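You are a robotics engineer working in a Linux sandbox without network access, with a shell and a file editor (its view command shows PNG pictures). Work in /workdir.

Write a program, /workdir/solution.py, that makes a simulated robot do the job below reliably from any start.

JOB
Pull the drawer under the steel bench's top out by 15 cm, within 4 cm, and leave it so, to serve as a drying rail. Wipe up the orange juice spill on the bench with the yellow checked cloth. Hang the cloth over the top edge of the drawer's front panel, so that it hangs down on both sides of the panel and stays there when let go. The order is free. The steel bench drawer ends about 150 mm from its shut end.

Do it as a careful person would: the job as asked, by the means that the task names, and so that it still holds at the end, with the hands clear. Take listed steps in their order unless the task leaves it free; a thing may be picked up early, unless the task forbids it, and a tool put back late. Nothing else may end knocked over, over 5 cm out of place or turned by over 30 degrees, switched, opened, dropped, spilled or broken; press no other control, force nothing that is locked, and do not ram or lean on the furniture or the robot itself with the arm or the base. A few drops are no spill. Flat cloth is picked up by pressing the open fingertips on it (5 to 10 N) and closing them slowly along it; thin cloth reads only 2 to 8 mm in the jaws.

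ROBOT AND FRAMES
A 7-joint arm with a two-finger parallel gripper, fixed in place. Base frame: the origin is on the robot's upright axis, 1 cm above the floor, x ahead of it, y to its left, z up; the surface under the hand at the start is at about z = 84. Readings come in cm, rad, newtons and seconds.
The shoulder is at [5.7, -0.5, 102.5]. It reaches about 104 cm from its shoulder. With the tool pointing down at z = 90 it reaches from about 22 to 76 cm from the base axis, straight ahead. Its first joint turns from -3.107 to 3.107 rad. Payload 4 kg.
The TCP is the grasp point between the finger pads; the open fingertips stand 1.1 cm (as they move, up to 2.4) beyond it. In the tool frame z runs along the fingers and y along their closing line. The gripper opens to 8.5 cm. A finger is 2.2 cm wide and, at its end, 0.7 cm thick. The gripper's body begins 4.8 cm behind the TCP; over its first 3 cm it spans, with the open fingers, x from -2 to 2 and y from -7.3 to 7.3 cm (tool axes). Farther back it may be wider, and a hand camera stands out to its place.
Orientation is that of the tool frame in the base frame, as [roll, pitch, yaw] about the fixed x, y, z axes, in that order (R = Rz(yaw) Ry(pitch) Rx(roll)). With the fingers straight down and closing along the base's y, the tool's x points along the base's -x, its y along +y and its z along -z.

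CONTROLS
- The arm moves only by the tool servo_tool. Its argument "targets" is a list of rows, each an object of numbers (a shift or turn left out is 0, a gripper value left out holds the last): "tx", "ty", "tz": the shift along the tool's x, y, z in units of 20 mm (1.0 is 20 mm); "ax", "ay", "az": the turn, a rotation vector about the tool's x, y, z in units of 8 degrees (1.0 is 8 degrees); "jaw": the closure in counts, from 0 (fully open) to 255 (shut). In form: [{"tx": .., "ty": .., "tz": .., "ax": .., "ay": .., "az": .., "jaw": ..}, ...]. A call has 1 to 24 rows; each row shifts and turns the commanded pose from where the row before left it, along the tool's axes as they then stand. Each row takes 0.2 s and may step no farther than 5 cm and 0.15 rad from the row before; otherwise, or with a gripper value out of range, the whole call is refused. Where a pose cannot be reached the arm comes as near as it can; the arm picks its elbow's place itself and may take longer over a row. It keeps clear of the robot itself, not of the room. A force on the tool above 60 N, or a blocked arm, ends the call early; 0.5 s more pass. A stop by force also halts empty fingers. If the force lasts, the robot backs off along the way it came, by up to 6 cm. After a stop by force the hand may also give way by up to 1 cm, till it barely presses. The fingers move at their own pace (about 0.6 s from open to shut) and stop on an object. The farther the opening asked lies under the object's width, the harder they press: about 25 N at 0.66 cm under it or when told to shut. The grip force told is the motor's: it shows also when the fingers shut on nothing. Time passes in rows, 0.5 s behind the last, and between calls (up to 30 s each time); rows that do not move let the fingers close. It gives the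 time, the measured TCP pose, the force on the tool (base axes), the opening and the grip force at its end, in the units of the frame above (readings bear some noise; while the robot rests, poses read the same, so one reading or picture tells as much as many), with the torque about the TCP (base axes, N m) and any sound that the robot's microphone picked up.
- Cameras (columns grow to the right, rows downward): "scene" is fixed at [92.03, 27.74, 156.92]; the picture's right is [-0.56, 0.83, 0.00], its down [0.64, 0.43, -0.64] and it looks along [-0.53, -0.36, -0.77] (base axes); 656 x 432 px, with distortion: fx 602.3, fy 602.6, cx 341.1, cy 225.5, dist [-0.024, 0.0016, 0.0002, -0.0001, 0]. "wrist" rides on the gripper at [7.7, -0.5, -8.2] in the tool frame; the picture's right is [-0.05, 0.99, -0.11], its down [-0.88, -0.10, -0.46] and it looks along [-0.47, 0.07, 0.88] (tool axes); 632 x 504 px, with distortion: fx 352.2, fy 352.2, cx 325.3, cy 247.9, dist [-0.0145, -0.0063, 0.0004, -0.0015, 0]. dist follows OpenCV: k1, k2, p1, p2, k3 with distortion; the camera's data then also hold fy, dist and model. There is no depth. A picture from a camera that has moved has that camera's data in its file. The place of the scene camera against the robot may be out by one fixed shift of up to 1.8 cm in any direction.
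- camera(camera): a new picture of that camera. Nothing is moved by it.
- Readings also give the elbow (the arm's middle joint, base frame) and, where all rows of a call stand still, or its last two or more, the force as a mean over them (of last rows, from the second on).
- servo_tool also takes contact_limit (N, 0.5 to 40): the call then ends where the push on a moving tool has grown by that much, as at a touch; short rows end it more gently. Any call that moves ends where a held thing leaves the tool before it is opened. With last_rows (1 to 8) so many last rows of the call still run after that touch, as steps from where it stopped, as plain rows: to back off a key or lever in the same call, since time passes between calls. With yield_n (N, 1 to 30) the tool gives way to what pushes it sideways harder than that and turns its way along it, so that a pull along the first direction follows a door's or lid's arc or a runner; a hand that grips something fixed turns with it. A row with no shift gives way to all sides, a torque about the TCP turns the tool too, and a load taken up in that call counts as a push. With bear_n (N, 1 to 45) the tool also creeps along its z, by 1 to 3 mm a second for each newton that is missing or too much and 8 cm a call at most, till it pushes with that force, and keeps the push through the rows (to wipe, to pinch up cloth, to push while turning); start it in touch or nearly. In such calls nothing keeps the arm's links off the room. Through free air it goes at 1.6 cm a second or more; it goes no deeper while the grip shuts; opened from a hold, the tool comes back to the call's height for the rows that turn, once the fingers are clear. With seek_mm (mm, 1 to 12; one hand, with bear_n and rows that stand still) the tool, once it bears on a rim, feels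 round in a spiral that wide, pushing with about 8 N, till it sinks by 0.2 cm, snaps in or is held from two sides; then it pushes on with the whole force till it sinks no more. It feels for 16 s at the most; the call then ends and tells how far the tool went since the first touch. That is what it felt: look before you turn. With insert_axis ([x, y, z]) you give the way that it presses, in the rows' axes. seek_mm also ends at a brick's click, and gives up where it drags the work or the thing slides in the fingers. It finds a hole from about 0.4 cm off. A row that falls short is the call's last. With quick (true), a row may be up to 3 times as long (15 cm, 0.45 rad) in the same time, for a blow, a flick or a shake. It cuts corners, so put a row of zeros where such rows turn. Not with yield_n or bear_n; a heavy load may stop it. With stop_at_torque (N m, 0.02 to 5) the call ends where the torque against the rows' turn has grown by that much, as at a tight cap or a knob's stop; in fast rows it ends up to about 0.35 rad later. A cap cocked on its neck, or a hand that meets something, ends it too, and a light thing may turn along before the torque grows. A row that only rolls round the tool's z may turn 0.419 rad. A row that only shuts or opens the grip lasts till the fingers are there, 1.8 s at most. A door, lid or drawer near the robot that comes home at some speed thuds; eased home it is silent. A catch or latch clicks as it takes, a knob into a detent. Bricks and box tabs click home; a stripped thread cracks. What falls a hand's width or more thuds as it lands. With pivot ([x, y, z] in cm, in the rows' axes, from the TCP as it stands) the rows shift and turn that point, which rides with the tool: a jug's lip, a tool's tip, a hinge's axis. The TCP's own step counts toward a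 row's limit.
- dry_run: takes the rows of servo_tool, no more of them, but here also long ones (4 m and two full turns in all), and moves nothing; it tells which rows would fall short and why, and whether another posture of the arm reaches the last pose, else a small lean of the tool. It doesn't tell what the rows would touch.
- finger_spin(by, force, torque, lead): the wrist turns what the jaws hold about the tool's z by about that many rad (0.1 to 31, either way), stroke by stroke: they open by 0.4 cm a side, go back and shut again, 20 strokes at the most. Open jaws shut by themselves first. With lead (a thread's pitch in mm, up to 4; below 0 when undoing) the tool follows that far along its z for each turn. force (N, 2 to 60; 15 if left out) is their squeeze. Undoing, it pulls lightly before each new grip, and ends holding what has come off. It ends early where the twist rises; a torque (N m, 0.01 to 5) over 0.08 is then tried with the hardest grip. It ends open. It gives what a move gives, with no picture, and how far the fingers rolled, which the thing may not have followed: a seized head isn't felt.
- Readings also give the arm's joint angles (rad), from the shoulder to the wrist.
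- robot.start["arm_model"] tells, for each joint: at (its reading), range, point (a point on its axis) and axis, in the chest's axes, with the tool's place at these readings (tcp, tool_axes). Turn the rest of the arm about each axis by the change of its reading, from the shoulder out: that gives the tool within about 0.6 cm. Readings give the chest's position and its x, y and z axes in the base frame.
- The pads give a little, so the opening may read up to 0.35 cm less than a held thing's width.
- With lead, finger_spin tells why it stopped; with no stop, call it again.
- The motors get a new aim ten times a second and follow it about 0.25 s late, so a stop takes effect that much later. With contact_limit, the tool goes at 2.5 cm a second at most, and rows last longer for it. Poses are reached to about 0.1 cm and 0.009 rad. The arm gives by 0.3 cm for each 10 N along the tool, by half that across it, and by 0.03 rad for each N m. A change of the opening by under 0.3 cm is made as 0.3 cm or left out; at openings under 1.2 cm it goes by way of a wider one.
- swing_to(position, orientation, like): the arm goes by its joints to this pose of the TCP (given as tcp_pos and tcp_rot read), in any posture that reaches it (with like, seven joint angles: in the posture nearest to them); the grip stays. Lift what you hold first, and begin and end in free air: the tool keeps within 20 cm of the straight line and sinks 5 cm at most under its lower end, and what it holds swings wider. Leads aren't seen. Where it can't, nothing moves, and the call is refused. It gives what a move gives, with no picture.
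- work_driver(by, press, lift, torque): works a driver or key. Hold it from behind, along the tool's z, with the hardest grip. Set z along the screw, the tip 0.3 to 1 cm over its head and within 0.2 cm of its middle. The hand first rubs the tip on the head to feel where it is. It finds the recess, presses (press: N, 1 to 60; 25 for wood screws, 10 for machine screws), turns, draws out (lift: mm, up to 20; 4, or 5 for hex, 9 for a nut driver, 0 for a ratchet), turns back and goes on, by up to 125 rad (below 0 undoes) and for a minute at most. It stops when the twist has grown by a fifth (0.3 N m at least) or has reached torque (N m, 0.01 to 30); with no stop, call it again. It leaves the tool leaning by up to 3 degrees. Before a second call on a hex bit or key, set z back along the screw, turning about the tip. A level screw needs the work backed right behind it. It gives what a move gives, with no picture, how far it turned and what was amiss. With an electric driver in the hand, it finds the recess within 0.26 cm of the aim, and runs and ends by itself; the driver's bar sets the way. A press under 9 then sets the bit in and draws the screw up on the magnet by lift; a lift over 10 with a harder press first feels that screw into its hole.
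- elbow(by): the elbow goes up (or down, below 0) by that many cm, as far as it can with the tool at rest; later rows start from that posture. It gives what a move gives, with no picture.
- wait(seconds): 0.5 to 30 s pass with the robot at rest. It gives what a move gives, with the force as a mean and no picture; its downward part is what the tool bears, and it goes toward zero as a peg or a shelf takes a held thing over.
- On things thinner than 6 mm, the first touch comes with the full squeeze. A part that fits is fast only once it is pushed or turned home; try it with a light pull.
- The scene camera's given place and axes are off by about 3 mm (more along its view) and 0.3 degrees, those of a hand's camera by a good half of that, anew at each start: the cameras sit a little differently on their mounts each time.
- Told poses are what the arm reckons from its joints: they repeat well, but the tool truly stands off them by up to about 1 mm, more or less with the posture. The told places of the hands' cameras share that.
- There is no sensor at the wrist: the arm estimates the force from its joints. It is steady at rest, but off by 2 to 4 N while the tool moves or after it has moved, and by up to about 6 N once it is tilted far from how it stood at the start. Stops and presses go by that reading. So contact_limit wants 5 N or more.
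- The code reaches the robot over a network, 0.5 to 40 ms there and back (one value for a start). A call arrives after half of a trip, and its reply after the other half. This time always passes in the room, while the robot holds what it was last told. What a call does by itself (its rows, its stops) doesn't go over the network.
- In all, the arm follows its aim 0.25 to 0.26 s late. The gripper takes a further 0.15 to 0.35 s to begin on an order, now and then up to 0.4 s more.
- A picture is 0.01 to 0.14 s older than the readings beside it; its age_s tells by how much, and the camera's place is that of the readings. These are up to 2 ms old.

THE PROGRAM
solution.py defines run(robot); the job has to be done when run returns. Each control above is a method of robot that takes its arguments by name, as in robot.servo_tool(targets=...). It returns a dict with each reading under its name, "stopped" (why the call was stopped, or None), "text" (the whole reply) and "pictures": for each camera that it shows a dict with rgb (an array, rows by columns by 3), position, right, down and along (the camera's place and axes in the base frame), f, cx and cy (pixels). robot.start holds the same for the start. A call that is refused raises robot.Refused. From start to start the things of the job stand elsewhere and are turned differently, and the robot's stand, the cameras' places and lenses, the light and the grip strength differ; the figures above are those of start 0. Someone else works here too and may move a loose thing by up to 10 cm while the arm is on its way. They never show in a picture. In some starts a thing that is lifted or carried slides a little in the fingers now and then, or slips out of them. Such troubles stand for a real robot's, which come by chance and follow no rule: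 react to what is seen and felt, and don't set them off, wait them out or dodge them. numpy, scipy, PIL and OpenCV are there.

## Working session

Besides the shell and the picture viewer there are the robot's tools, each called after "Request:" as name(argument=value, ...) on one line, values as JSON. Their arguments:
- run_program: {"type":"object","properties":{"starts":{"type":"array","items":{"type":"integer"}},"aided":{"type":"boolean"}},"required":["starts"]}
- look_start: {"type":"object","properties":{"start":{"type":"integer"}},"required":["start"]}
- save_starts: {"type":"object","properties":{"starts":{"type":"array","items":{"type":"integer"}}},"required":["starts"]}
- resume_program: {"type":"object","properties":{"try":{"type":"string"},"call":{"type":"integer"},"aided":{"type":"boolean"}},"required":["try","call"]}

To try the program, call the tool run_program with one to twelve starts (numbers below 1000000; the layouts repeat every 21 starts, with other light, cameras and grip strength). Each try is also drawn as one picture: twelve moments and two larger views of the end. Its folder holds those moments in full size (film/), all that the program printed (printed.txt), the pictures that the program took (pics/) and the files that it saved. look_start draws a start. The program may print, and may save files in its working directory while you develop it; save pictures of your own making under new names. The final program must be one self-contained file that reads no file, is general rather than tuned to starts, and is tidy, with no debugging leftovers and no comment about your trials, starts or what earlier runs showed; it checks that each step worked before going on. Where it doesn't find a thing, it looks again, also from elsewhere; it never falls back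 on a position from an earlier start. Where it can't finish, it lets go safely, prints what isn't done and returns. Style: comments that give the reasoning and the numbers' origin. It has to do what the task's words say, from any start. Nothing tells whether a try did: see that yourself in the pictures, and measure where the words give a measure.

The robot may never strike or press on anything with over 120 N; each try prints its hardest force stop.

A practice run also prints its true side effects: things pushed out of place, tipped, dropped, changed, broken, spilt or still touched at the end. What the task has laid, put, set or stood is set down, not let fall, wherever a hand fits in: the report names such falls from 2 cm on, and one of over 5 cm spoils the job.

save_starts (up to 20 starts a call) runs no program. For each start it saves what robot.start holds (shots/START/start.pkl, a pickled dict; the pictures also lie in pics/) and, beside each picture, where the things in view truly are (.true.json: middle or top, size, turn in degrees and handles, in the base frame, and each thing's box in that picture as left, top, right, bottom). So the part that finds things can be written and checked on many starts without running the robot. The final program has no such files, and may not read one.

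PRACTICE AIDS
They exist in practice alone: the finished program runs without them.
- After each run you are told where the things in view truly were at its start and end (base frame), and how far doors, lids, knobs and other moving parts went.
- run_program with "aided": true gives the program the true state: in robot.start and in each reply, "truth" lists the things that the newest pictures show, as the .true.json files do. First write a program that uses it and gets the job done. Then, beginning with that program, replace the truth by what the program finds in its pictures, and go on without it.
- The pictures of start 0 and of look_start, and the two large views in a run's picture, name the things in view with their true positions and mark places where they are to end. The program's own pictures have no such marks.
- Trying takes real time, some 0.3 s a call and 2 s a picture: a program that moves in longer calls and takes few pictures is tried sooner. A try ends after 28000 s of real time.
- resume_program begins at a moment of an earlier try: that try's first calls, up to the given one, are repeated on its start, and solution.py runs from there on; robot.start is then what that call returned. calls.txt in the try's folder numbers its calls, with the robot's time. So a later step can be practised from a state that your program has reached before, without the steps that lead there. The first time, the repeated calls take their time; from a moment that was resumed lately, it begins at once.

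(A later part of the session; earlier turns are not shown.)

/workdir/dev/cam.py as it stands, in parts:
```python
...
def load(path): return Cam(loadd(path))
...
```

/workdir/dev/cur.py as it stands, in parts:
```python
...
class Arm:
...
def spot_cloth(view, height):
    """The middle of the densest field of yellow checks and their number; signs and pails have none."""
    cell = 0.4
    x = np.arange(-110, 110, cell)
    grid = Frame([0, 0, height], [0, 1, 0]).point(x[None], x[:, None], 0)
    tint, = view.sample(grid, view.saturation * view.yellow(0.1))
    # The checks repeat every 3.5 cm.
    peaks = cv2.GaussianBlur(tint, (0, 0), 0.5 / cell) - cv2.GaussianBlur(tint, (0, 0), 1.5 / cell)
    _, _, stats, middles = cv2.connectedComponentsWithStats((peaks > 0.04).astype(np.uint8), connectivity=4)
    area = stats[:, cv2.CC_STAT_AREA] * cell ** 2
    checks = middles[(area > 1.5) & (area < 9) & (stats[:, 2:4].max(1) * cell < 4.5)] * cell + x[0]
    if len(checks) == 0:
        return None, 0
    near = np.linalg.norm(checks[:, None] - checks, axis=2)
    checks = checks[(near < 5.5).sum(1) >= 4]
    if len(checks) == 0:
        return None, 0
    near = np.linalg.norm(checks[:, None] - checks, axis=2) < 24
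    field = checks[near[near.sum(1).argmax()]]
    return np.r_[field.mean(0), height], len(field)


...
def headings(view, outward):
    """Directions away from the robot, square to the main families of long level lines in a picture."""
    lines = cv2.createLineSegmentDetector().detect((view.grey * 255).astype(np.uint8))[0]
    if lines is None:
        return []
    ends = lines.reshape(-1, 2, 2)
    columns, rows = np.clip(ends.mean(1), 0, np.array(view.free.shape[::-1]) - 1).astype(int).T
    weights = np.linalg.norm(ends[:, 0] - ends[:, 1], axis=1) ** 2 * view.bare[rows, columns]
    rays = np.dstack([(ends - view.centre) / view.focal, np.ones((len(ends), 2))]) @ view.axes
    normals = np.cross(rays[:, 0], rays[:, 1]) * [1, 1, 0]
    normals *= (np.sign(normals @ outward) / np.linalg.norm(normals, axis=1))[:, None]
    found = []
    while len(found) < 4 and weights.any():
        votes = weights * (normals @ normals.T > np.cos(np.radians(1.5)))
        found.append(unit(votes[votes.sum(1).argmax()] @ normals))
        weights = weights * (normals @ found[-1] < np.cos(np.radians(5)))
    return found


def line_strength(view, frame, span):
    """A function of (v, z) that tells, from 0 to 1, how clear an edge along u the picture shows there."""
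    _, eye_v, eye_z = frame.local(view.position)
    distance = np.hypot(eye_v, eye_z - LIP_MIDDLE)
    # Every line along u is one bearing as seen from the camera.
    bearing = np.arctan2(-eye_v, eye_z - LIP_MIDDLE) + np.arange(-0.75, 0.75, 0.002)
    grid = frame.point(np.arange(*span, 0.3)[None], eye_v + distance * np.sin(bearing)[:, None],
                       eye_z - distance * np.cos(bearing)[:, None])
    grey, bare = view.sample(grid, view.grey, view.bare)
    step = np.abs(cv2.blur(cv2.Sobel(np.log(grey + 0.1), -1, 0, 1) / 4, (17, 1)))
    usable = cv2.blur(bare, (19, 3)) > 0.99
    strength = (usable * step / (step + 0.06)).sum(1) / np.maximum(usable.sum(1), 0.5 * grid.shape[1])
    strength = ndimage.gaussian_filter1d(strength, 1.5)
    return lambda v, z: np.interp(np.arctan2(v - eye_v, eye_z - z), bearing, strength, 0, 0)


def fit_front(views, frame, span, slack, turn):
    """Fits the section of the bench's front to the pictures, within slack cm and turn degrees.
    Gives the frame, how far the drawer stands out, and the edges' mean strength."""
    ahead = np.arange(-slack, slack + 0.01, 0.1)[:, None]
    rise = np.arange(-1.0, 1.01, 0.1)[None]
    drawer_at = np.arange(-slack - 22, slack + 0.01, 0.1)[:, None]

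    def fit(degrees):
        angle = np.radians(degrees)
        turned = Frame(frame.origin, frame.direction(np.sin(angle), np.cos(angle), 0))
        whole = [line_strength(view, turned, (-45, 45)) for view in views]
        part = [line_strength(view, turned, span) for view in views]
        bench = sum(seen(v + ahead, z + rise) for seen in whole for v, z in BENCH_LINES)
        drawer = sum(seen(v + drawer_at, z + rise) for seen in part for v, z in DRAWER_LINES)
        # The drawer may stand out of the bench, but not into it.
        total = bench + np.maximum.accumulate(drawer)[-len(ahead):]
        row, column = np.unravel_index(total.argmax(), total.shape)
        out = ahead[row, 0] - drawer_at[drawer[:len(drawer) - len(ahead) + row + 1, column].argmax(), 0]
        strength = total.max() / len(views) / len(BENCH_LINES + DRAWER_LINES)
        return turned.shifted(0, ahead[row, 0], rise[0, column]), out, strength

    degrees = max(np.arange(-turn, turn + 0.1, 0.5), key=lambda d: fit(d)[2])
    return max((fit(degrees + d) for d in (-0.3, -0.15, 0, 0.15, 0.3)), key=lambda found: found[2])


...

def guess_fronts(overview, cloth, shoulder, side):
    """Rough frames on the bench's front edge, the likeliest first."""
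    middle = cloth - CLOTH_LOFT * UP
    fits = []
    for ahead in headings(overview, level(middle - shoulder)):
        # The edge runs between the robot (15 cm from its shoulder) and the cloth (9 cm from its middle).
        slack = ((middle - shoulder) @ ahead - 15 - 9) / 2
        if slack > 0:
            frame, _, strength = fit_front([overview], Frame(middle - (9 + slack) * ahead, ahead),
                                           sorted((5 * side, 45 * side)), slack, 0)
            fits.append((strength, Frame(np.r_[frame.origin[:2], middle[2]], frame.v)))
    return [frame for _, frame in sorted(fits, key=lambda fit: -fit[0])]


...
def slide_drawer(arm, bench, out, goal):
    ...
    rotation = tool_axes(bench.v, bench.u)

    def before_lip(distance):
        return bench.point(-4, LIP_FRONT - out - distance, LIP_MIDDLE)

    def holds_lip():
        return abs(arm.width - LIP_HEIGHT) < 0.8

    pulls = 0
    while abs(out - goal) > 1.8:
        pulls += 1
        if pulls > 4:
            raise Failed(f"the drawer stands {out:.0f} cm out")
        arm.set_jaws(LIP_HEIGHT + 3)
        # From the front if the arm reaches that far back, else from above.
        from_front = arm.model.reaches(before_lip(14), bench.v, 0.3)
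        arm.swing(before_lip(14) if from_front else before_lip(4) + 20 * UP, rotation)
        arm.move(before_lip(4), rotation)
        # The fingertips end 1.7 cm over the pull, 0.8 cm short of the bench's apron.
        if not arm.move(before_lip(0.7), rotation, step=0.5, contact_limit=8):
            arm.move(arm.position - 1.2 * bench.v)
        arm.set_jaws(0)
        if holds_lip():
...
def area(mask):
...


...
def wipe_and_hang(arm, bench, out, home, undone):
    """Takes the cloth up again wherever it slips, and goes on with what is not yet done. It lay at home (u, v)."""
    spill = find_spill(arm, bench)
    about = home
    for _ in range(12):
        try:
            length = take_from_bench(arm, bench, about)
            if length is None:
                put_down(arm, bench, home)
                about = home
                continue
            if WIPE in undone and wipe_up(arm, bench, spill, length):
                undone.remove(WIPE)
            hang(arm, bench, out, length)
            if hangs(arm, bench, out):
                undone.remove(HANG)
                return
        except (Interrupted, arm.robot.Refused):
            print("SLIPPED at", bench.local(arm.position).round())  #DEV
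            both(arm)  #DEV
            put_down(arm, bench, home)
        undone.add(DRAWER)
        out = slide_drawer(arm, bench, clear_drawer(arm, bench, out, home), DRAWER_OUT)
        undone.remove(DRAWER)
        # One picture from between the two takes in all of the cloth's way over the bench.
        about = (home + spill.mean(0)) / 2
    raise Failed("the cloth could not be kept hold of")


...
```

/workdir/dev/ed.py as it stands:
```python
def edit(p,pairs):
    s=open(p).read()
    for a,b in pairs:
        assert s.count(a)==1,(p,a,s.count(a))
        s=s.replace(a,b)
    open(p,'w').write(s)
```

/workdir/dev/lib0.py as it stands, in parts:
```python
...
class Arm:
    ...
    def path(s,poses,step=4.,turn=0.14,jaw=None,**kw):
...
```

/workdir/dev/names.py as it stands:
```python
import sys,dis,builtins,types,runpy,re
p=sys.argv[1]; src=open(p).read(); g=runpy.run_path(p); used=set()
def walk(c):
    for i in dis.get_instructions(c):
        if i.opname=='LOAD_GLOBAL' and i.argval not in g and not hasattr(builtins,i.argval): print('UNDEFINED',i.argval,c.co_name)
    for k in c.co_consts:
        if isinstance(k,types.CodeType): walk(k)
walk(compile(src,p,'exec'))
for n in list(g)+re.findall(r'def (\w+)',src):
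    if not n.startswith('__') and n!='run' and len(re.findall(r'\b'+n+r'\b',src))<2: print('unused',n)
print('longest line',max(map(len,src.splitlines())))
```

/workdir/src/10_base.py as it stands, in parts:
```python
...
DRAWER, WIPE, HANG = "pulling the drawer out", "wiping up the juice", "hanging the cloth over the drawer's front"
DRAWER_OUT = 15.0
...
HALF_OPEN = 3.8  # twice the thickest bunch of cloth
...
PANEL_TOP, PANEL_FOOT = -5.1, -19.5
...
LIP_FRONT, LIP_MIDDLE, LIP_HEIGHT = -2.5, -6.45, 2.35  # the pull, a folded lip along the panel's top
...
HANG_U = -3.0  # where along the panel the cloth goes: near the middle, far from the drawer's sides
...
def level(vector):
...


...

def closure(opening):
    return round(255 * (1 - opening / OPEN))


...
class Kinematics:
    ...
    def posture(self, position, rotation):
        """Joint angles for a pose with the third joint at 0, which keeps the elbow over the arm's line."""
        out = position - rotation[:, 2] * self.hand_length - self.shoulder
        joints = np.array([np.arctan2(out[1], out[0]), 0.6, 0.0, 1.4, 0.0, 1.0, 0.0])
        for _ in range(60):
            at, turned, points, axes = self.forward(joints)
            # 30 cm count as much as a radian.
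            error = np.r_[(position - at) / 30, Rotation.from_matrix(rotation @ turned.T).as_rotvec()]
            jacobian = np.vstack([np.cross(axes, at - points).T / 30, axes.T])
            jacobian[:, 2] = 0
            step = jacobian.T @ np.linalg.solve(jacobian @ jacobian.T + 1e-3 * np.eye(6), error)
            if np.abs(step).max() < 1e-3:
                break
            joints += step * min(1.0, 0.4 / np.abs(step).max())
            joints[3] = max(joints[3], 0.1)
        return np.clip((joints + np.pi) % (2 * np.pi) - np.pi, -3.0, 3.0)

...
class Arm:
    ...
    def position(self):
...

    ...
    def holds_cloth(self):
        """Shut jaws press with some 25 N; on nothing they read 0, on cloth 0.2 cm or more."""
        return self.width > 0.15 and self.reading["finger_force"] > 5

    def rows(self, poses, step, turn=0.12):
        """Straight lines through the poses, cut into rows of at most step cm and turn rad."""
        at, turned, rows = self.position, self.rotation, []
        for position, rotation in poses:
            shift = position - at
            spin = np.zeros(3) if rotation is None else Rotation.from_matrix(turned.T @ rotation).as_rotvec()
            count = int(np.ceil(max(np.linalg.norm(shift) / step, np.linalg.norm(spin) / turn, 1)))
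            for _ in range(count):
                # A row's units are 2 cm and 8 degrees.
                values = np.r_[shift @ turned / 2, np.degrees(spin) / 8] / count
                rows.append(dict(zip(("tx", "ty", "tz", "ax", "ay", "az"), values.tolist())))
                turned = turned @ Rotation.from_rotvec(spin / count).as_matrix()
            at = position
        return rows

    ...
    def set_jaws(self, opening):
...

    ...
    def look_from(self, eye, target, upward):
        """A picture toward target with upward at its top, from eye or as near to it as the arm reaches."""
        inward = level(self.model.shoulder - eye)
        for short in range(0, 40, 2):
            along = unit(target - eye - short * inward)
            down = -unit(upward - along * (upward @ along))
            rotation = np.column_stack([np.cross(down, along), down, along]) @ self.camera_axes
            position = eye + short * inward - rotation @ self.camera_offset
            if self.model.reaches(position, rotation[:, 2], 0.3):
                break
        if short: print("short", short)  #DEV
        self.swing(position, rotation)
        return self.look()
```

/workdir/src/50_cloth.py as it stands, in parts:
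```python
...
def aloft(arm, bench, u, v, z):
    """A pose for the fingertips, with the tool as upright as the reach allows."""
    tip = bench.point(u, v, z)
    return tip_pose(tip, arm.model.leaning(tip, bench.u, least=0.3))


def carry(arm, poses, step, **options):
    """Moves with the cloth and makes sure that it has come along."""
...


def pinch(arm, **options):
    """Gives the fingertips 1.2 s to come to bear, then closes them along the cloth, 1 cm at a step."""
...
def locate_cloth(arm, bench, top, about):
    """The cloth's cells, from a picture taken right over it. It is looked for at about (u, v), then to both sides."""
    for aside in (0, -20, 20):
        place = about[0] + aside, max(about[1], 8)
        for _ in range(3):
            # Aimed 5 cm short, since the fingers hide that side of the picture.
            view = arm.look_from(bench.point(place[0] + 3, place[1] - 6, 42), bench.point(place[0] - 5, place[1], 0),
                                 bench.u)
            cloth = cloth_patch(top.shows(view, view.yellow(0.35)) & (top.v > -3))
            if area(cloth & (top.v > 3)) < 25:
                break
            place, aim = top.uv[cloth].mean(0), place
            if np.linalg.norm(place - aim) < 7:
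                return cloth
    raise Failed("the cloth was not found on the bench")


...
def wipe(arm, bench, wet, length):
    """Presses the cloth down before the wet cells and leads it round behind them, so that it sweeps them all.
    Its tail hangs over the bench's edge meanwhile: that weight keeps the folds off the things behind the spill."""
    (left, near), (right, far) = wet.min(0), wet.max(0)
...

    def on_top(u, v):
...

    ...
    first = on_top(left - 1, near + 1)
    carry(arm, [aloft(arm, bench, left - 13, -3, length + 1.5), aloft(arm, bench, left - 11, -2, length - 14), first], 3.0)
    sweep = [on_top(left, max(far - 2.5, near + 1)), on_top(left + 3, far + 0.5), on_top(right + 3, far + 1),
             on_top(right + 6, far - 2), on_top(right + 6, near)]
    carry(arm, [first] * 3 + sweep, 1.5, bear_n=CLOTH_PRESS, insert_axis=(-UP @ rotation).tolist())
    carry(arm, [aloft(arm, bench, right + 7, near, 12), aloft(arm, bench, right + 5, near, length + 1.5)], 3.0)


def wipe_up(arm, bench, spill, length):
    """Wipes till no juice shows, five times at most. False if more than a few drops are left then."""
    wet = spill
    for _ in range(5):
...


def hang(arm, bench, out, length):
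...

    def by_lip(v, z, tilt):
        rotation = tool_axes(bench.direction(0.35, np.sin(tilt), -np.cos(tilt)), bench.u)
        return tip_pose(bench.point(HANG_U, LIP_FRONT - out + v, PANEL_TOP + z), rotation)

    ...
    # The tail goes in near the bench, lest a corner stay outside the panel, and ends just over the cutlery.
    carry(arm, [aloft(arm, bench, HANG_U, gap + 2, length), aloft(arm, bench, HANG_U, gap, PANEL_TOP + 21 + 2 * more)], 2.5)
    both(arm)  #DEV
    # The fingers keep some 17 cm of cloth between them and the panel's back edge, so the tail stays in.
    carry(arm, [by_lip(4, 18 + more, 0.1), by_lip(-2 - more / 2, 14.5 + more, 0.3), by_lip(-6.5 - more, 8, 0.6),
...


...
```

Request:
run_program(starts=[0,15,16,10,9,18,30,2])

```text
start 0: the program ran to its end; ended at 192 s after 104 calls; force stops 0; side effects: none; picture: runs/028_start0/film.png
truly, at the start (base frame, cm): steel bench drawer middle [81.3, 1.1, 69.9], slid to 0.0 (shut 0.0, open 60.5); cleaning cloth middle [53.3, 15.6, 84.3], its own corners [[29.8, 13.3, 83.8], [55.0, -7.1, 83.8], [75.8, 17.6, 84.3], [50.7, 37.9, 84.6]], 100% lying open; bread crumb middle [58.5, 35.4, 84.4], turned 150.0 degrees; bread crumb middle [57.3, 41.1, 84.4], turned 90.0 degrees; bread crumb middle [64.4, 37.6, 84.3], turned 77.0 degrees; used paper cup middle [84.0, 7.6, 87.0], turned -67.0 degrees; pump bottle of dish soap middle [80.1, 31.1, 90.9], turned -42.0 degrees
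truly, at the end (base frame, cm): steel bench drawer middle [71.8, -10.9, 69.9], slid to 15.28 (shut 0.0, open 60.5); cleaning cloth middle [54.7, -21.6, 75.3], its own corners [[59.9, -17.8, 66.7], [63.2, -25.2, 74.3], [48.5, -28.9, 64.5], [62.7, -22.2, 74.1]], 15% lying open; bread crumb middle [59.3, 23.5, 84.4], turned 109.0 degrees; bread crumb middle [59.7, 24.9, 84.4], turned 30.0 degrees; teaspoon middle [57.1, -6.7, 66.7], turned 52.0 degrees; teaspoon middle [60.0, -9.0, 66.7], turned 52.0 degrees; teaspoon middle [53.6, -5.3, 66.6], turned 60.0 degrees; teaspoon middle [62.7, -11.2, 66.6], turned 51.0 degrees; teaspoon middle [65.8, -13.6, 66.7], turned 52.0 degrees; fork middle [71.0, -15.1, 67.0], turned 51.0 degrees; fork middle [73.9, -17.5, 67.0], turned 51.0 degrees; bread crumb middle [49.7, 32.9, 84.3], turned -12.0 degrees; fork middle [76.9, -19.9, 67.0], turned 51.0 degrees
truly, parts that move: steel bench drawer slides from 0 (shut) to 605 (open) mm: 0 at the start, 0 to 152.8 on the way, 152.8 at the end; cleaning pail handle turns from 93 (shut) to -93 (open) degrees: 93 at the start, 93 to 93 on the way, 93 at the end; pump bottle of dish soap pump slides from 0 (shut) to 13 (open) mm: -0 at the start, -0 to -0 on the way, -0 at the end
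[ [-0.5  0.5]] fit 0.42 0.85 0.51 0.9 home [-30.72  14.23   1.25]
out 15.3
cloth [-30.  15.] 991 [-17.  14.] 33.8 0.03

RELEASE [50, 1, 1.0] 0.0
SLIPPED at [-36.  26.  37.]
0.0 fallen None
cloth [-36.  27.] 184 [-28.  25.] None 0.11
0.4 0.4 cloth [-38.  12.] 465 [-19.  12.] 37.5 0.04
0.68 0.68 0.65 0.68 0.68 left 24.6
0.68 0.65 0.68 0.68 left 0.0
0.68 0.65 hangs [ 4.42 11.55  0.  ]
Done.

start 15: the program ran to its end; ended at 330 s after 157 calls; force stops 0; side effects: none; picture: runs/028_start15/film.png
truly, at the start (base frame, cm): steel bench drawer middle [84.3, -13.7, 70.7], slid to 0.0 (shut 0.0, open 60.5); cleaning cloth middle [59.2, 5.4, 85.1], its own corners [[35.7, 7.2, 84.6], [56.9, -17.2, 84.6], [81.7, 3.6, 85.1], [60.4, 27.8, 85.8]], 100% lying open; bread crumb middle [68.0, 21.2, 85.2], turned 129.0 degrees; lid middle [79.8, 23.8, 105.8], turned -103.0 degrees; water bottle middle [79.8, 23.8, 95.5], turned -103.0 degrees
truly, at the end (base frame, cm): steel bench drawer middle [73.1, -23.6, 70.7], slid to 14.91 (shut 0.0, open 60.5); cleaning cloth middle [54.3, -33.3, 77.0], its own corners [[59.5, -25.0, 67.7], [49.3, -32.9, 82.3], [48.8, -29.4, 81.5], [59.7, -34.4, 67.0]], 20% lying open; used paper cup middle [90.6, -9.9, 87.7], turned -97.0 degrees; teaspoon middle [59.4, -16.7, 67.4], turned 43.0 degrees; teaspoon middle [56.9, -14.9, 67.4], turned 50.0 degrees; teaspoon middle [61.6, -19.4, 67.4], turned 41.0 degrees; teaspoon middle [63.9, -21.9, 67.4], turned 38.0 degrees; teaspoon middle [66.6, -25.1, 67.4], turned 41.0 degrees; fork middle [71.5, -27.6, 67.8], turned 41.0 degrees; fork middle [74.0, -30.5, 67.8], turned 41.0 degrees; water bottle middle [79.8, 23.8, 95.5], turned -103.0 degrees
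truly, parts that move: steel bench drawer slides from 0 (shut) to 605 (open) mm: 0 at the start, 0 to 253.2 on the way, 149.1 at the end; cleaning pail handle turns from 93 (shut) to -93 (open) degrees: 93 at the start, 93 to 93 on the way, 93 at the end; pump bottle of dish soap pump slides from 0 (shut) to 13 (open) mm: -0 at the start, -0 to -0 on the way, -0 at the end
[ [0.3 0. ]] fit 0.42 0.8 0.51 0.88 home [-31.63  15.06  -0.05]
out 15.1
cloth [-31.  15.] 998 [-17.  14.] 34.1 0.02
0.76 0.76 0.76 0.76 
RELEASE [50, 5, 1.0] 0.0
SLIPPED at [-13.  -4.  38.]
0.0 fallen [-13.  -8. -17.]
out 25.2
fallen [-13. -18. -17.]
1.68 1.6 fallen None
out 14.8
cloth [-20.  15.] 216 [-21.   6.] None 0.11
0.6 0.6 cloth [-25.  11.] 280 [-14.  10.] None 0.05
1.12 1.12 cloth [-31.  13.] 317 [-17.  14.] 26.4 0.03
PINCH 7.08 stopped in row 8: the held thing left the tool; the commanded pose is now the measured one
0.92 0.92 0.92 0.92 0.92 left 0.0
0.92 0.88 hangs [ 6.02 15.08  0.  ]
Done.

start 16: the program ran to its end; ended at 304 s after 149 calls; force stops 0; side effects: none; picture: runs/028_start16/film.png
truly, at the start (base frame, cm): steel bench drawer middle [63.1, -57.3, 70.3], slid to 0.0 (shut 0.0, open 60.5); cleaning cloth middle [54.1, -27.1, 84.8], its own corners [[36.2, -11.8, 84.3], [39.0, -44.0, 84.3], [71.2, -41.8, 84.8], [68.3, -9.8, 85.0]], 100% lying open
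truly, at the end (base frame, cm): steel bench drawer middle [48.5, -58.7, 70.3], slid to 14.67 (shut 0.0, open 60.5); cleaning cloth middle [27.0, -55.0, 76.4], its own corners [[35.6, -59.4, 67.9], [24.2, -54.6, 74.8], [24.8, -50.5, 71.8], [32.2, -53.1, 67.0]], 17% lying open; bread crumb middle [68.4, -36.0, 84.8], turned -46.0 degrees; used paper cup middle [72.9, -52.8, 87.4], turned -62.0 degrees; teaspoon middle [41.0, -41.3, 67.1], turned 5.0 degrees; teaspoon middle [41.7, -48.7, 67.1], turned 5.0 degrees; teaspoon middle [42.0, -52.2, 67.1], turned 3.0 degrees; bread crumb middle [72.5, -26.6, 84.7], turned 20.0 degrees; teaspoon middle [42.3, -55.9, 67.1], turned 5.0 degrees; fork middle [44.9, -61.2, 67.5], turned 7.0 degrees; bread crumb middle [71.9, -18.6, 84.8], turned 107.0 degrees; fork middle [45.2, -64.8, 67.5], turned 5.0 degrees; bread crumb middle [77.4, -24.4, 84.8], turned 105.0 degrees; fork middle [45.6, -68.6, 67.5], turned 5.0 degrees; pump bottle of dish soap middle [85.9, -35.6, 91.3], turned -124.0 degrees
truly, parts that move: steel bench drawer slides from 0 (shut) to 605 (open) mm: 0 at the start, 0 to 251.4 on the way, 146.7 at the end; cleaning pail handle turns from 93 (shut) to -93 (open) degrees: 93 at the start, 93 to 93 on the way, 93 at the end; pump bottle of dish soap pump slides from 0 (shut) to 13 (open) mm: -0 at the start, -0 to -0 on the way, -0 at the end
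[ [0.3 0. ]] fit 0.43 0.81 0.53 0.82 home [-31.43  13.25   0.45]
out 15.1
cloth [-31.  15.] 1003 [-17.  14.] 34.0 0.02
0.59 0.57 0.51 0.49 0.49 left 0.0

RELEASE [50, 6, 0.7] 0.0
SLIPPED at [-4. -6. 27.]
0.0 fallen [ -6.  -8. -17.]
out 25.3
fallen [ -6. -18. -17.]
1.4 1.4 fallen None
out 14.8
cloth [-19.  14.] 238 [-23.   5.] None 0.2
cloth [-19.  14.] 238 [-23.   5.] None 0.22
cloth [-19.  14.] 240 [-23.   5.] None 0.17
0.24 0.24 cloth [-33.  10.] 303 [-17.  10.] 31.1 0.09
PINCH 6.75 stopped in row 8: the held thing left the tool; the commanded pose is now the measured one
PINCH 5.0 stopped in row 8: the held thing left the tool; the commanded pose is now the measured one
0.76 0.76 0.76 hangs [4.47 7.68 0.  ]
Done.

start 10: the program ran to its end; ended at 282 s after 141 calls; force stops 0; side effects: none; picture: runs/028_start10/film.png
truly, at the start (base frame, cm): steel bench drawer middle [58.6, -61.2, 70.3], slid to 0.0 (shut 0.0, open 60.5); cleaning cloth middle [51.6, -30.5, 84.7], its own corners [[34.7, -14.0, 84.2], [35.4, -46.3, 84.2], [67.7, -46.2, 84.7], [66.9, -14.0, 85.2]], 100% lying open; bread crumb middle [71.3, -24.6, 84.6], turned 22.0 degrees; bread crumb middle [75.3, -16.7, 84.8], turned 62.0 degrees; bread crumb middle [75.8, -24.2, 84.7], turned 21.0 degrees; bread crumb middle [74.5, -30.2, 84.8], turned 73.0 degrees; pump bottle of dish soap pump middle [81.2, -36.1, 100.3], slid to -0.0 (shut 0.0, open 1.3); lid middle [85.6, -25.7, 105.4], turned -109.0 degrees
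truly, at the end (base frame, cm): steel bench drawer middle [44.1, -61.6, 70.3], slid to 14.53 (shut 0.0, open 60.5); cleaning cloth middle [24.0, -56.1, 75.7], its own corners [[27.0, -63.7, 66.7], [27.2, -49.8, 66.6], [20.4, -57.5, 71.5], [19.9, -58.3, 67.9]], 23% lying open; used paper cup middle [69.9, -52.6, 87.4], turned -124.0 degrees; teaspoon middle [37.8, -47.5, 67.0], turned 2.0 degrees; teaspoon middle [36.3, -43.9, 67.0], turned 4.0 degrees; teaspoon middle [37.9, -51.2, 67.0], turned 2.0 degrees; teaspoon middle [38.1, -54.9, 67.0], turned 2.0 degrees; teaspoon middle [38.2, -58.6, 67.0], turned 2.0 degrees; fork middle [40.3, -63.7, 67.4], turned 2.0 degrees; fork middle [40.4, -67.5, 67.4], turned 2.0 degrees; pump bottle of dish soap middle [80.6, -36.8, 91.3], turned -132.0 degrees
truly, parts that move: steel bench drawer slides from 0 (shut) to 605 (open) mm: 0 at the start, 0 to 145.3 on the way, 145.3 at the end; pump bottle of dish soap pump slides from 0 (shut) to 13 (open) mm: -0 at the start, -0 to -0 on the way, -0 at the end; cleaning pail handle turns from 93 (shut) to -93 (open) degrees: 93 at the start, 93 to 93 on the way, 93 at the end
[ [-0.1  0.2]] fit 0.41 0.79 0.47 0.87 home [-31.36  16.05   0.45]
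out 14.7
cloth [-31.  15.] 1017 [-17.  15.] 33.6 0.02
0.75 0.72 0.72 0.72 0.72 left 0.0
0.72 
RELEASE [50, 7, 0.7] 0.0
SLIPPED at [ -4. -26.   1.]
0.0 fallen [ -5. -14.  -5.]
1.8 1.8 fallen None
cloth [-19.  13.] 218 [-10.  12.] None 0.02
0.75 0.72 cloth [-26.  14.] 244 [-16.  13.] None 0.04
0.67 0.67 cloth [-28.  14.] 268 [-17.  12.] None 0.02
0.67 0.67 cloth [-31.  16.] 368 [-18.  12.] 31.2 0.03
0.75 0.75 0.75 hangs [11.99 14.07  0.  ]
Done.

start 9: the program ran to its end; ended at 199 s after 104 calls; force stops 0; side effects: none; picture: runs/028_start9/film.png
truly, at the start (base frame, cm): steel bench drawer middle [59.5, -49.9, 71.4], slid to 0.0 (shut 0.0, open 60.5); cleaning cloth middle [53.4, -19.0, 85.9], its own corners [[36.9, -2.1, 85.3], [36.7, -34.4, 85.4], [69.0, -35.2, 85.8], [69.1, -3.0, 86.0]], 100% lying open; bread crumb middle [71.6, -6.4, 85.9], turned 119.0 degrees
truly, at the end (base frame, cm): steel bench drawer middle [44.6, -49.9, 71.4], slid to 14.91 (shut 0.0, open 60.5); cleaning cloth middle [23.9, -42.7, 76.8], its own corners [[28.8, -37.9, 67.7], [21.3, -44.9, 69.8], [20.6, -46.3, 65.0], [28.8, -47.6, 71.1]], 20% lying open; used paper cup middle [67.2, -49.4, 88.5], turned -117.0 degrees; teaspoon middle [38.7, -35.6, 68.2], turned 0.0 degrees; teaspoon middle [38.7, -31.9, 68.2], turned 0.0 degrees; teaspoon middle [38.7, -39.3, 68.2], turned 0.0 degrees; teaspoon middle [38.8, -43.0, 68.2], turned 0.0 degrees; teaspoon middle [38.8, -46.7, 68.2], turned 0.0 degrees; fork middle [40.8, -51.9, 68.5], turned 0.0 degrees; fork middle [40.8, -55.7, 68.5], turned 0.0 degrees; pump bottle of dish soap pump middle [85.8, -34.2, 101.4], slid to -0.0 (shut 0.0, open 1.3); fork middle [40.8, -59.5, 68.5], turned 0.0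 degrees
truly, parts that move: steel bench drawer slides from 0 (shut) to 605 (open) mm: 0 at the start, 0 to 149.1 on the way, 149.1 at the end; cleaning pail handle turns from 93 (shut) to -93 (open) degrees: 93 at the start, 93 to 93 on the way, 93 at the end; pump bottle of dish soap pump slides from 0 (shut) to 13 (open) mm: -0 at the start, -0 to -0 on the way, -0 at the end
[ [ 0.8 -0.2]] fit 0.43 0.88 0.53 0.8 home [-33.63  15.65  -0.85]
out 14.8
cloth [-31.  15.] 995 [-17.  15.] 33.2 0.03
0.53 0.53 
RELEASE [50, 3, 1.0] 0.0
SLIPPED at [9. 8. 8.]
0.0 fallen None
short 2
cloth [7. 4.] 134 [10. 10.] None 0.1
0.96 0.96 cloth [-37.  11.] 370 [-20.  13.] 34.5 0.04
PINCH 5.8 stopped in row 8: the held thing left the tool; the commanded pose is now the measured one
0.76 0.72 0.72 0.72 0.72 left 0.0
0.72 0.72 hangs [ 7.4  10.86  0.  ]
Done.

start 18: the program ran to its end; ended at 205 s after 109 calls; force stops 0; side effects: none; picture: runs/028_start18/film.png
truly, at the start (base frame, cm): steel bench drawer middle [63.5, -55.9, 70.7], slid to 0.0 (shut 0.0, open 60.5); cleaning cloth middle [53.8, -25.9, 85.2], its own corners [[35.5, -11.0, 84.7], [39.1, -43.2, 84.7], [71.2, -40.2, 85.2], [67.5, -8.2, 85.4]], 100% lying open; used paper cup middle [65.5, -49.4, 87.8], turned -130.0 degrees
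truly, at the end (base frame, cm): steel bench drawer middle [48.6, -57.7, 70.7], slid to 15.0 (shut 0.0, open 60.5); cleaning cloth middle [27.5, -52.5, 76.9], its own corners [[30.8, -48.8, 67.4], [25.2, -56.2, 75.4], [24.7, -57.3, 68.7], [31.0, -55.3, 67.1]], 15% lying open; bread crumb middle [52.3, -32.9, 85.2], turned -25.0 degrees; used paper cup middle [65.5, -49.4, 87.8], turned -130.0 degrees; bread crumb middle [65.0, -26.8, 85.2], turned 88.0 degrees; teaspoon middle [41.1, -44.2, 67.5], turned 7.0 degrees; teaspoon middle [41.5, -47.8, 67.5], turned 7.0 degrees; teaspoon middle [40.7, -40.5, 67.5], turned 7.0 degrees; teaspoon middle [42.0, -51.5, 67.5], turned 7.0 degrees; teaspoon middle [42.4, -55.2, 67.5], turned 7.0 degrees; pump bottle of dish soap middle [79.8, -32.8, 91.7], turned -92.0 degrees; fork middle [45.0, -60.1, 67.9], turned 7.0 degrees; used fork middle [71.9, -67.0, 86.0], turned -87.0 degrees; fork middle [45.4, -63.9, 67.9], turned 7.0 degrees; fork middle [45.9, -67.7, 67.9], turned 7.0 degrees; water bottle middle [81.2, -19.4, 95.5], turned -61.0 degrees
truly, parts that move: steel bench drawer slides from 0 (shut) to 605 (open) mm: 0 at the start, 0 to 150 on the way, 150 at the end; cleaning pail handle turns from 93 (shut) to -93 (open) degrees: 93 at the start, 93 to 93 on the way, 93 at the end; pump bottle of dish soap pump slides from 0 (shut) to 13 (open) mm: -0 at the start, -0 to -0 on the way, -0 at the end
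[ [0.5 0. ]] fit 0.41 0.87 0.51 0.78 home [-32.23  15.68  -0.05]
out 15.0
cloth [-30.  15.] 975 [-17.  15.] 33.4 0.04
0.87 0.84 
RELEASE [50, 3, 0.4] 0.0
SLIPPED at [-4. 16.  8.]
0.0 fallen None
cloth [-8.  6.] 227 [-4. 11.] None 0.04
1.08 1.05 cloth [-30.  15.] 311 [-16.  16.] 26.9 0.08
1.11 1.11 1.08 1.08 1.08 left 0.84
1.08 1.08 1.08 1.08 left 0.64
1.08 1.08 1.08 1.08 left 0.0
1.08 0.99 hangs [6.25 8.76 0.  ]
Done.

start 30: the program ran to its end; ended at 278 s after 135 calls; force stops 0; side effects: none; picture: runs/028_start30/film.png
truly, at the start (base frame, cm): steel bench drawer middle [59.5, -49.9, 71.4], slid to 0.0 (shut 0.0, open 60.5); cleaning cloth middle [53.4, -19.0, 85.9], its own corners [[36.9, -2.1, 85.3], [36.7, -34.4, 85.4], [69.0, -35.2, 85.8], [69.1, -3.0, 86.0]], 100% lying open
truly, at the end (base frame, cm): steel bench drawer middle [44.6, -49.9, 71.4], slid to 14.97 (shut 0.0, open 60.5); cleaning cloth middle [24.8, -44.6, 78.3], its own corners [[32.0, -41.8, 68.2], [27.7, -42.3, 79.4], [18.5, -48.2, 73.2], [30.2, -40.0, 73.0]], 14% lying open; used paper cup middle [67.2, -49.4, 88.5], turned -117.0 degrees; teaspoon middle [38.7, -35.6, 68.2], turned 0.0 degrees; teaspoon middle [38.7, -39.3, 68.2], turned 0.0 degrees; teaspoon middle [38.7, -31.9, 68.2], turned 0.0 degrees; teaspoon middle [38.7, -43.0, 68.2], turned 0.0 degrees; teaspoon middle [38.7, -46.7, 68.2], turned 0.0 degrees; fork middle [40.7, -51.9, 68.5], turned 0.0 degrees; fork middle [40.7, -55.7, 68.5], turned 0.0 degrees; fork middle [40.7, -59.5, 68.5], turned 0.0 degrees
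truly, parts that move: steel bench drawer slides from 0 (shut) to 605 (open) mm: 0 at the start, 0 to 149.7 on the way, 149.7 at the end; cleaning pail handle turns from 93 (shut) to -93 (open) degrees: 93 at the start, 93 to 93 on the way, 93 at the end
[ [ 0.6 -0.2]] fit 0.46 0.82 0.53 0.88 home [-29.57   8.28  -0.95]
out 15.0
cloth [-29.  13.] 892 [-17.  14.] 34.2 0.03

RELEASE [50, 1, 0.4] 0.0
SLIPPED at [-25.  19.  15.]
0.0 fallen None
cloth [-34.  17.] 573 [-20.  23.] 32.5 0.04
0.84 0.84 0.79 0.84 0.84 left 2.32
0.84 0.79 0.84 0.84 left 0.0
0.84 0.73 SLIPPED at [ -4. -24. -10.]
0.73 fallen [ -5. -14.  -5.]
1.67 1.67 fallen None
cloth [-16.   5.] 233 [-25.   7.] None 0.02
0.64 0.64 cloth [-26.   8.] 320 [-12.   8.] 31.2 0.07
0.97 0.97 0.92 hangs [ 6.95 13.3   0.  ]
Done.

start 2: the program ran to its end; ended at 346 s after 165 calls; force stops 0; side effects: none; picture: runs/028_start2/film.png
truly, at the start (base frame, cm): steel bench drawer middle [84.9, 2.0, 69.9], slid to 0.0 (shut 0.0, open 60.5); cleaning cloth middle [57.2, 17.0, 84.4], its own corners [[33.7, 15.1, 83.9], [58.5, -5.6, 83.9], [79.7, 18.7, 84.4], [55.0, 39.3, 85.0]], 100% lying open
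truly, at the end (base frame, cm): steel bench drawer middle [75.6, -9.3, 69.9], slid to 14.73 (shut 0.0, open 60.5); cleaning cloth middle [59.7, -21.3, 75.5], its own corners [[70.5, -22.9, 74.0], [59.7, -16.9, 66.5], [66.6, -20.8, 74.8], [55.3, -32.0, 66.4]], 19% lying open; bread crumb middle [65.5, 19.6, 84.4], turned -129.0 degrees; teaspoon middle [60.9, -4.8, 66.7], turned 50.0 degrees; teaspoon middle [63.7, -7.1, 66.7], turned 50.0 degrees; bread crumb middle [63.1, 30.0, 84.4], turned 72.0 degrees; teaspoon middle [58.0, -2.4, 66.7], turned 50.0 degrees; teaspoon middle [66.5, -9.4, 66.7], turned 50.0 degrees; bread crumb middle [69.4, 30.3, 84.4], turned 63.0 degrees; teaspoon middle [69.4, -11.8, 66.7], turned 50.0 degrees; bread crumb middle [66.0, 32.0, 84.4], turned 94.0 degrees; fork middle [74.6, -13.6, 67.1], turned 50.0 degrees; fork middle [77.6, -16.0, 67.1], turned 50.0 degrees; pump bottle of dish soap middle [84.9, 31.5, 91.0], turned -61.0 degrees; bread crumb middle [58.2, 35.1, 84.4], turned -1.0 degrees; bread crumb middle [70.0, 36.4, 84.3], turned 74.0 degrees
truly, parts that move: steel bench drawer slides from 0 (shut) to 605 (open) mm: 0 at the start, 0 to 147.3 on the way, 147.3 at the end; cleaning pail handle turns from 93 (shut) to -93 (open) degrees: 93 at the start, 93 to 93 on the way, 93 at the end; pump bottle of dish soap pump slides from 0 (shut) to 13 (open) mm: -0 at the start, -0 to -0 on the way, -0 at the end
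[ [-0.5  0. ]] fit 0.4 0.85 0.48 0.88 home [-30.31  14.44   0.75]
out 14.7
cloth [-30.  15.] 975 [-17.  15.] 33.6 0.04
0.72 0.75 0.75 0.75 0.72 left 4.52
0.75 0.72 0.75 0.72 left 0.0
0.72 
RELEASE [50, 7, 0.4] 0.0
SLIPPED at [ -4. -20.  12.]
0.0 fallen [ -5. -14.  -5.]
1.68 1.68 fallen None
cloth [-18.  11.] 201 [-7. 10.] None 0.13
0.27 0.27 cloth [-27.  13.] 251 [-34.   5.] None 0.1
0.84 0.84 cloth [-24.  16.] 292 [-18.   7.] None 0.14
0.96 0.93 cloth [-25.  12.] 344 [-38.   7.] None 0.02
0.45 0.45 cloth [-32.  13.] 600 [-14.  11.] 39.2 0.03
0.51 0.48 0.48 hangs [ 3.64 14.96  0.  ]
Done.
```

```bash
cd /workdir && python - <<'E'
import pickle,glob,numpy as np
for r in sorted(glob.glob('runs/0*_start*/log.pkl')):
    L=pickle.load(open(r,'rb'))
    f=[(l['time_s'],l['width'],l['finger_force']) for l in L if 0.1<l['width']<2.5]
    if f and (min(x[2] for x in f)<15 or '028_start30' in r): print(r,f)
F=[l['finger_force'] for r in glob.glob('runs/0*_start*/log.pkl') for l in pickle.load(open(r,'rb')) if 0.1<l['width']<2.5]
print(len(F),np.percentile(F,[0,1,5,50,100]))
E
ls runs/028_start30/pics | grep png | tr '\n' ' '
```

```text
runs/017_start56/log.pkl [(90.0, 0.84, 16.2), (93.1, 0.84, 15.2), (98.2, 0.76, 13.3)]
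runs/018_start60/log.pkl [(46.6, 0.71, 14.7), (63.8, 0.71, 14.7), (80.8, 0.71, 14.7)]
runs/019_start14/log.pkl [(76.2, 0.59, 12.6), (93.3, 0.59, 12.7)]
runs/021_start63/log.pkl [(82.4, 0.64, 13.8), (85.4, 0.64, 13.8), (90.4, 0.64, 14.2)]
runs/022_start14/log.pkl [(86.5, 0.76, 14.3), (252.9, 1.16, 22.7), (257.5, 1.16, 22.7)]
runs/022_start2/log.pkl [(89.1, 0.57, 18.7), (227.9, 0.75, 12.9), (231.1, 0.75, 13.0), (235.4, 0.75, 13.5)]
runs/024_start23/log.pkl [(192.8, 0.68, 16.7), (195.8, 0.68, 16.6), (200.4, 0.6, 14.0)]
runs/028_start0/log.pkl [(152.0, 0.68, 15.0), (168.3, 0.68, 14.8), (171.4, 0.68, 14.8), (177.7, 0.65, 14.3)]
runs/028_start10/log.pkl [(87.5, 0.72, 17.4), (90.6, 0.72, 16.8), (263.0, 0.75, 14.8), (267.7, 0.75, 14.7)]
runs/028_start30/log.pkl [(127.8, 0.84, 7.8), (144.2, 0.84, 8.1), (148.1, 0.84, 7.7), (152.9, 0.73, 4.7), (258.2, 0.97, 35.4), (262.8, 0.92, 34.2)]
257 [ 4.7    7.968 14.16  23.1   45.5  ]
000_scene.png 000_wrist.png 005_wrist.png 007_wrist.png 010_wrist.png 012_wrist.png 014_wrist.png 029_wrist.png 032_wrist.png 034_wrist.png 037_wrist.png 039_wrist.png 043_wrist.png 052_wrist.png 053_scene.png 060_wrist.png 062_wrist.png 064_wrist.png 068_wrist.png 081_wrist.png 087_wrist.png 090_wrist.png 091_scene.png 093_wrist.png 094_scene.png 101_wrist.png 118_wrist.png 120_wrist.png 123_wrist.png 137_wrist.png 140_wrist.png 146_wrist.png 147_scene.png 149_wrist.png 150_scene.png 155_wrist.png 156_wrist.png 157_scene.png 159_wrist.png 160_scene.png 162_wrist.png 
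```

```bash
cd /workdir && python - <<'E'
import sys; sys.path.insert(0,'dev')
from ed import edit
edit('src/10_base.py',[('''        """Shut jaws press with some 25 N; on nothing they read 0, on cloth 0.2 cm or more."""
        return self.width > 0.15 and self.reading["finger_force"] > 5''','''        """Shut jaws read 0 on nothing, 0.2 cm or more on cloth. The force tells less: it eases as folds settle."""
        return 0.15 < self.width < 0.75 * HALF_OPEN''')])
E
cat > final.sh <<'E'
cat src/*.py | grep -v '#DEV' > solution.py; python dev/names.py solution.py
E
sh final.sh; awk 'length>120 {print FILENAME": "FNR": "length}' src/*.py; cat dev/ends.py
```

```text
longest line 124
src/50_cloth.py: 108: 126
src/50_cloth.py: 179: 123
src/50_cloth.py: 212: 124
import sys; sys.path.insert(0,'dev')
from tools import *
from cur import *
ims=[];L=[]
for r in sorted(glob.glob(f'runs/{sys.argv[1]}_*')):
    try: T=Frame(*pickle.load(open(r+'/frame.pkl','rb')))
    except Exception:
        b=bench(int(r.split('start')[1])%21); T=Frame(b.o,b.v).shifted(0,2.5,6.6)
    F=sorted(glob.glob(r+'/pics/*wrist.png')); V=[View(loadd(f[:-4])) for f in F[-9:]]
    def near(p): return min(V[::-1],key=lambda w:round(np.linalg.norm(T.local(w.position)-p)/12))
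    def o(w,g): return (np.dstack(w.sample(g,*w.rgb.transpose(2,0,1)[::-1])).clip(0,1)*255).astype(np.uint8)
    u=np.arange(-21,12,.16)[None]
    ims.append(np.hstack([o(near((-3,-47,4)),T.point(u,-17.5,np.arange(4,-26,-.16)[:,None])),o(near((-12,8,30)),T.point(u,np.arange(5,-25,-.16)[:,None],-5)),o(near((-9,-6,49)),T.point(u+4,np.arange(30,0,-.16)[:,None],0))])); L.append(r[9:])
mont(ims,'m1.png',3,1,L)
```

```bash
cd /workdir && python - <<'E'
import sys; sys.path.insert(0,'dev')
from ed import edit
edit('src/10_base.py',[
('''def closure(opening):
''','''def closure(opening):
    """An opening in the gripper's counts."""
'''),
('''        """Straight lines through the poses, cut into rows of at most step cm and turn rad."""''',
 '''        """Straight lines through the poses, cut into rows of at most step cm and turn rad (0.15 is allowed)."""'''),
('''        inward = level(self.model.shoulder - eye)
''','''        inward = level(self.model.shoulder - eye)
'''),
('''            joints[3] = max(joints[3], 0.1)
''','''            # The elbow is not let through its straight position.
            joints[3] = max(joints[3], 0.1)
'''),
])
edit('src/20_survey.py',[
('''    area = stats[:, cv2.CC_STAT_AREA] * cell ** 2
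    checks = middles[(area > 1.5) & (area < 9) & (stats[:, 2:4].max(1) * cell < 4.5)] * cell + x[0]
    if len(checks) == 0:
        return None, 0
    near = np.linalg.norm(checks[:, None] - checks, axis=2)
    checks = checks[(near < 5.5).sum(1) >= 4]
    if len(checks) == 0:
        return None, 0
''','''    # A check is a square of about 2.6 cm, and even one at a corner has three others next to it.
    size = stats[:, cv2.CC_STAT_AREA] * cell ** 2
    checks = middles[(size > 1.5) & (size < 9) & (stats[:, 2:4].max(1) * cell < 4.5)] * cell + x[0]
    checks = checks[(np.linalg.norm(checks[:, None] - checks, axis=2) < 5.5).sum(1) >= 4]
    if len(checks) == 0:
        return None, 0
    # All of one cloth lies within half a diagonal of its middle.
'''),
('''    found = []
    while len(found) < 4''','''    # The edges of one piece of furniture agree within 1.5 degrees. The floor's joints form families too.
    found = []
    while len(found) < 4'''),
('''    step = np.abs(cv2.blur(cv2.Sobel(''','''    # Averaging over 5 cm keeps long edges only. Steel on steel differs by some 6 %; more contrast counts little more.
    step = np.abs(cv2.blur(cv2.Sobel('''),
('''    drawer_at = np.arange(-slack - 22, slack + 0.01, 0.1)[:, None]
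''','''    # The drawer may have been left open, even by half as much again as it is to be.
    drawer_at = np.arange(-slack - 1.5 * DRAWER_OUT, slack + 0.01, 0.1)[:, None]
'''),
('''def guess_fronts(overview, cloth, shoulder, side):
    """Rough frames on the bench's front edge, the likeliest first."""''','''def guess_fronts(overview, cloth, shoulder, side):
    """Rough frames on the bench's front edge before the cloth, the likeliest first."""'''),
])
edit('src/30_drawer.py',[
('''    def before_lip(distance):
''','''    def before_lip(distance):
        # Near the middle the drawer doesn't cant on its runners.
'''),
('''    pulls = 0
    while''','''    # Under half of the 4 cm that the job allows; the rest is left for the error of the measure.
    pulls = 0
    while'''),
('''        arm.set_jaws(LIP_HEIGHT + 3)
        # From''','''        # This clears the lip by 1.5 cm a side.
        arm.set_jaws(LIP_HEIGHT + 3)
        # From'''),
])
edit('src/50_cloth.py',[
('''    carry(arm, [aloft(arm, bench, left - 13, -3, length + 1.5), aloft(arm, bench, left - 11, -2, length - 14), first], 3.0)
''','''    carry(arm, [aloft(arm, bench, left - 13, -3, length + 1.5),
                aloft(arm, bench, left - 11, -2, length - 14), first], 3.0)
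    # The cloth trails on the inside of the bend, so the fingers go round the wet cells' rim and 6 cm beyond their end.
'''),
('''    carry(arm, [aloft(arm, bench, HANG_U, gap + 2, length), aloft(arm, bench, HANG_U, gap, PANEL_TOP + 21 + 2 * more)], 2.5)
''','''    carry(arm, [aloft(arm, bench, HANG_U, gap + 2, length),
                aloft(arm, bench, HANG_U, gap, PANEL_TOP + 21 + 2 * more)], 2.5)
'''),
('''    def by_lip(v, z, tilt):
''','''    def by_lip(v, z, tilt):
        # The wrist keeps to the robot's side, where it has reach to spare, and tilts back to clear the pull.
'''),
('''    """A pose for the fingertips, with the tool as upright as the reach allows."""''',
 '''    """The pose with the fingertips at a place over the bench, and the tool nearly upright if the reach allows."""'''),
('''    """Wipes till no juice shows, five times at most. False if more than a few drops are left then."""''',
 '''    """Wipes till not even a 4 mm drop shows, five times at most. False if more than a few (2 cm2) are left then."""'''),
('''            if area(cloth & (top.v > 3)) < 25:
''','''            # Less than a few checks on the top leaves nothing to pinch.
            if area(cloth & (top.v > 3)) < 25:
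'''),
])
edit('src/60_main.py',[
('''    for _ in range(12):
''','''    # A heap may have to be drawn out several times before it lies long enough to be taken.
    for _ in range(12):
'''),
('''        undone.add(DRAWER)
''','''        # To fetch the cloth from inside it, the drawer is pulled farther out for a while.
        undone.add(DRAWER)
'''),
])
E
sh final.sh; cat src/*.py > dev/cur.py; sed -n '/^def wipe_and_hang/,$p' solution.py; wc -l solution.py
```

```text
longest line 120
def wipe_and_hang(arm, bench, out, home, undone):
    """Takes the cloth up again wherever it slips, and goes on with what is not yet done. It lay at home (u, v)."""
    spill = find_spill(arm, bench)
    about = home
    # A heap may have to be drawn out several times before it lies long enough to be taken.
    for _ in range(12):
        try:
            length = take_from_bench(arm, bench, about)
            if length is None:
                put_down(arm, bench, home)
                about = home
                continue
            if WIPE in undone and wipe_up(arm, bench, spill, length):
                undone.remove(WIPE)
            hang(arm, bench, out, length)
            if hangs(arm, bench, out):
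                undone.remove(HANG)
                return
        except (Interrupted, arm.robot.Refused):
            put_down(arm, bench, home)
        # To fetch the cloth from inside it, the drawer is pulled farther out for a while.
        undone.add(DRAWER)
        out = slide_drawer(arm, bench, clear_drawer(arm, bench, out, home), DRAWER_OUT)
        undone.remove(DRAWER)
        # One picture from between the two takes in all of the cloth's way over the bench.
        about = (home + spill.mean(0)) / 2
    raise Failed("the cloth could not be kept hold of")


def run(robot):
    arm = Arm(robot)
    undone = {DRAWER, WIPE, HANG}
    try:
        cloth = find_cloth(arm)
        bench, out = find_bench(arm, cloth)
        out = slide_drawer(arm, bench, out, DRAWER_OUT)
        undone.remove(DRAWER)
        wipe_and_hang(arm, bench, out, bench.local(cloth)[:2], undone)
    except (Failed, robot.Refused) as reason:
        print(f"Gave up: {reason}.")
    print("Not done: " + "; ".join(sorted(undone)) if undone else "Done.")
932 solution.py
```

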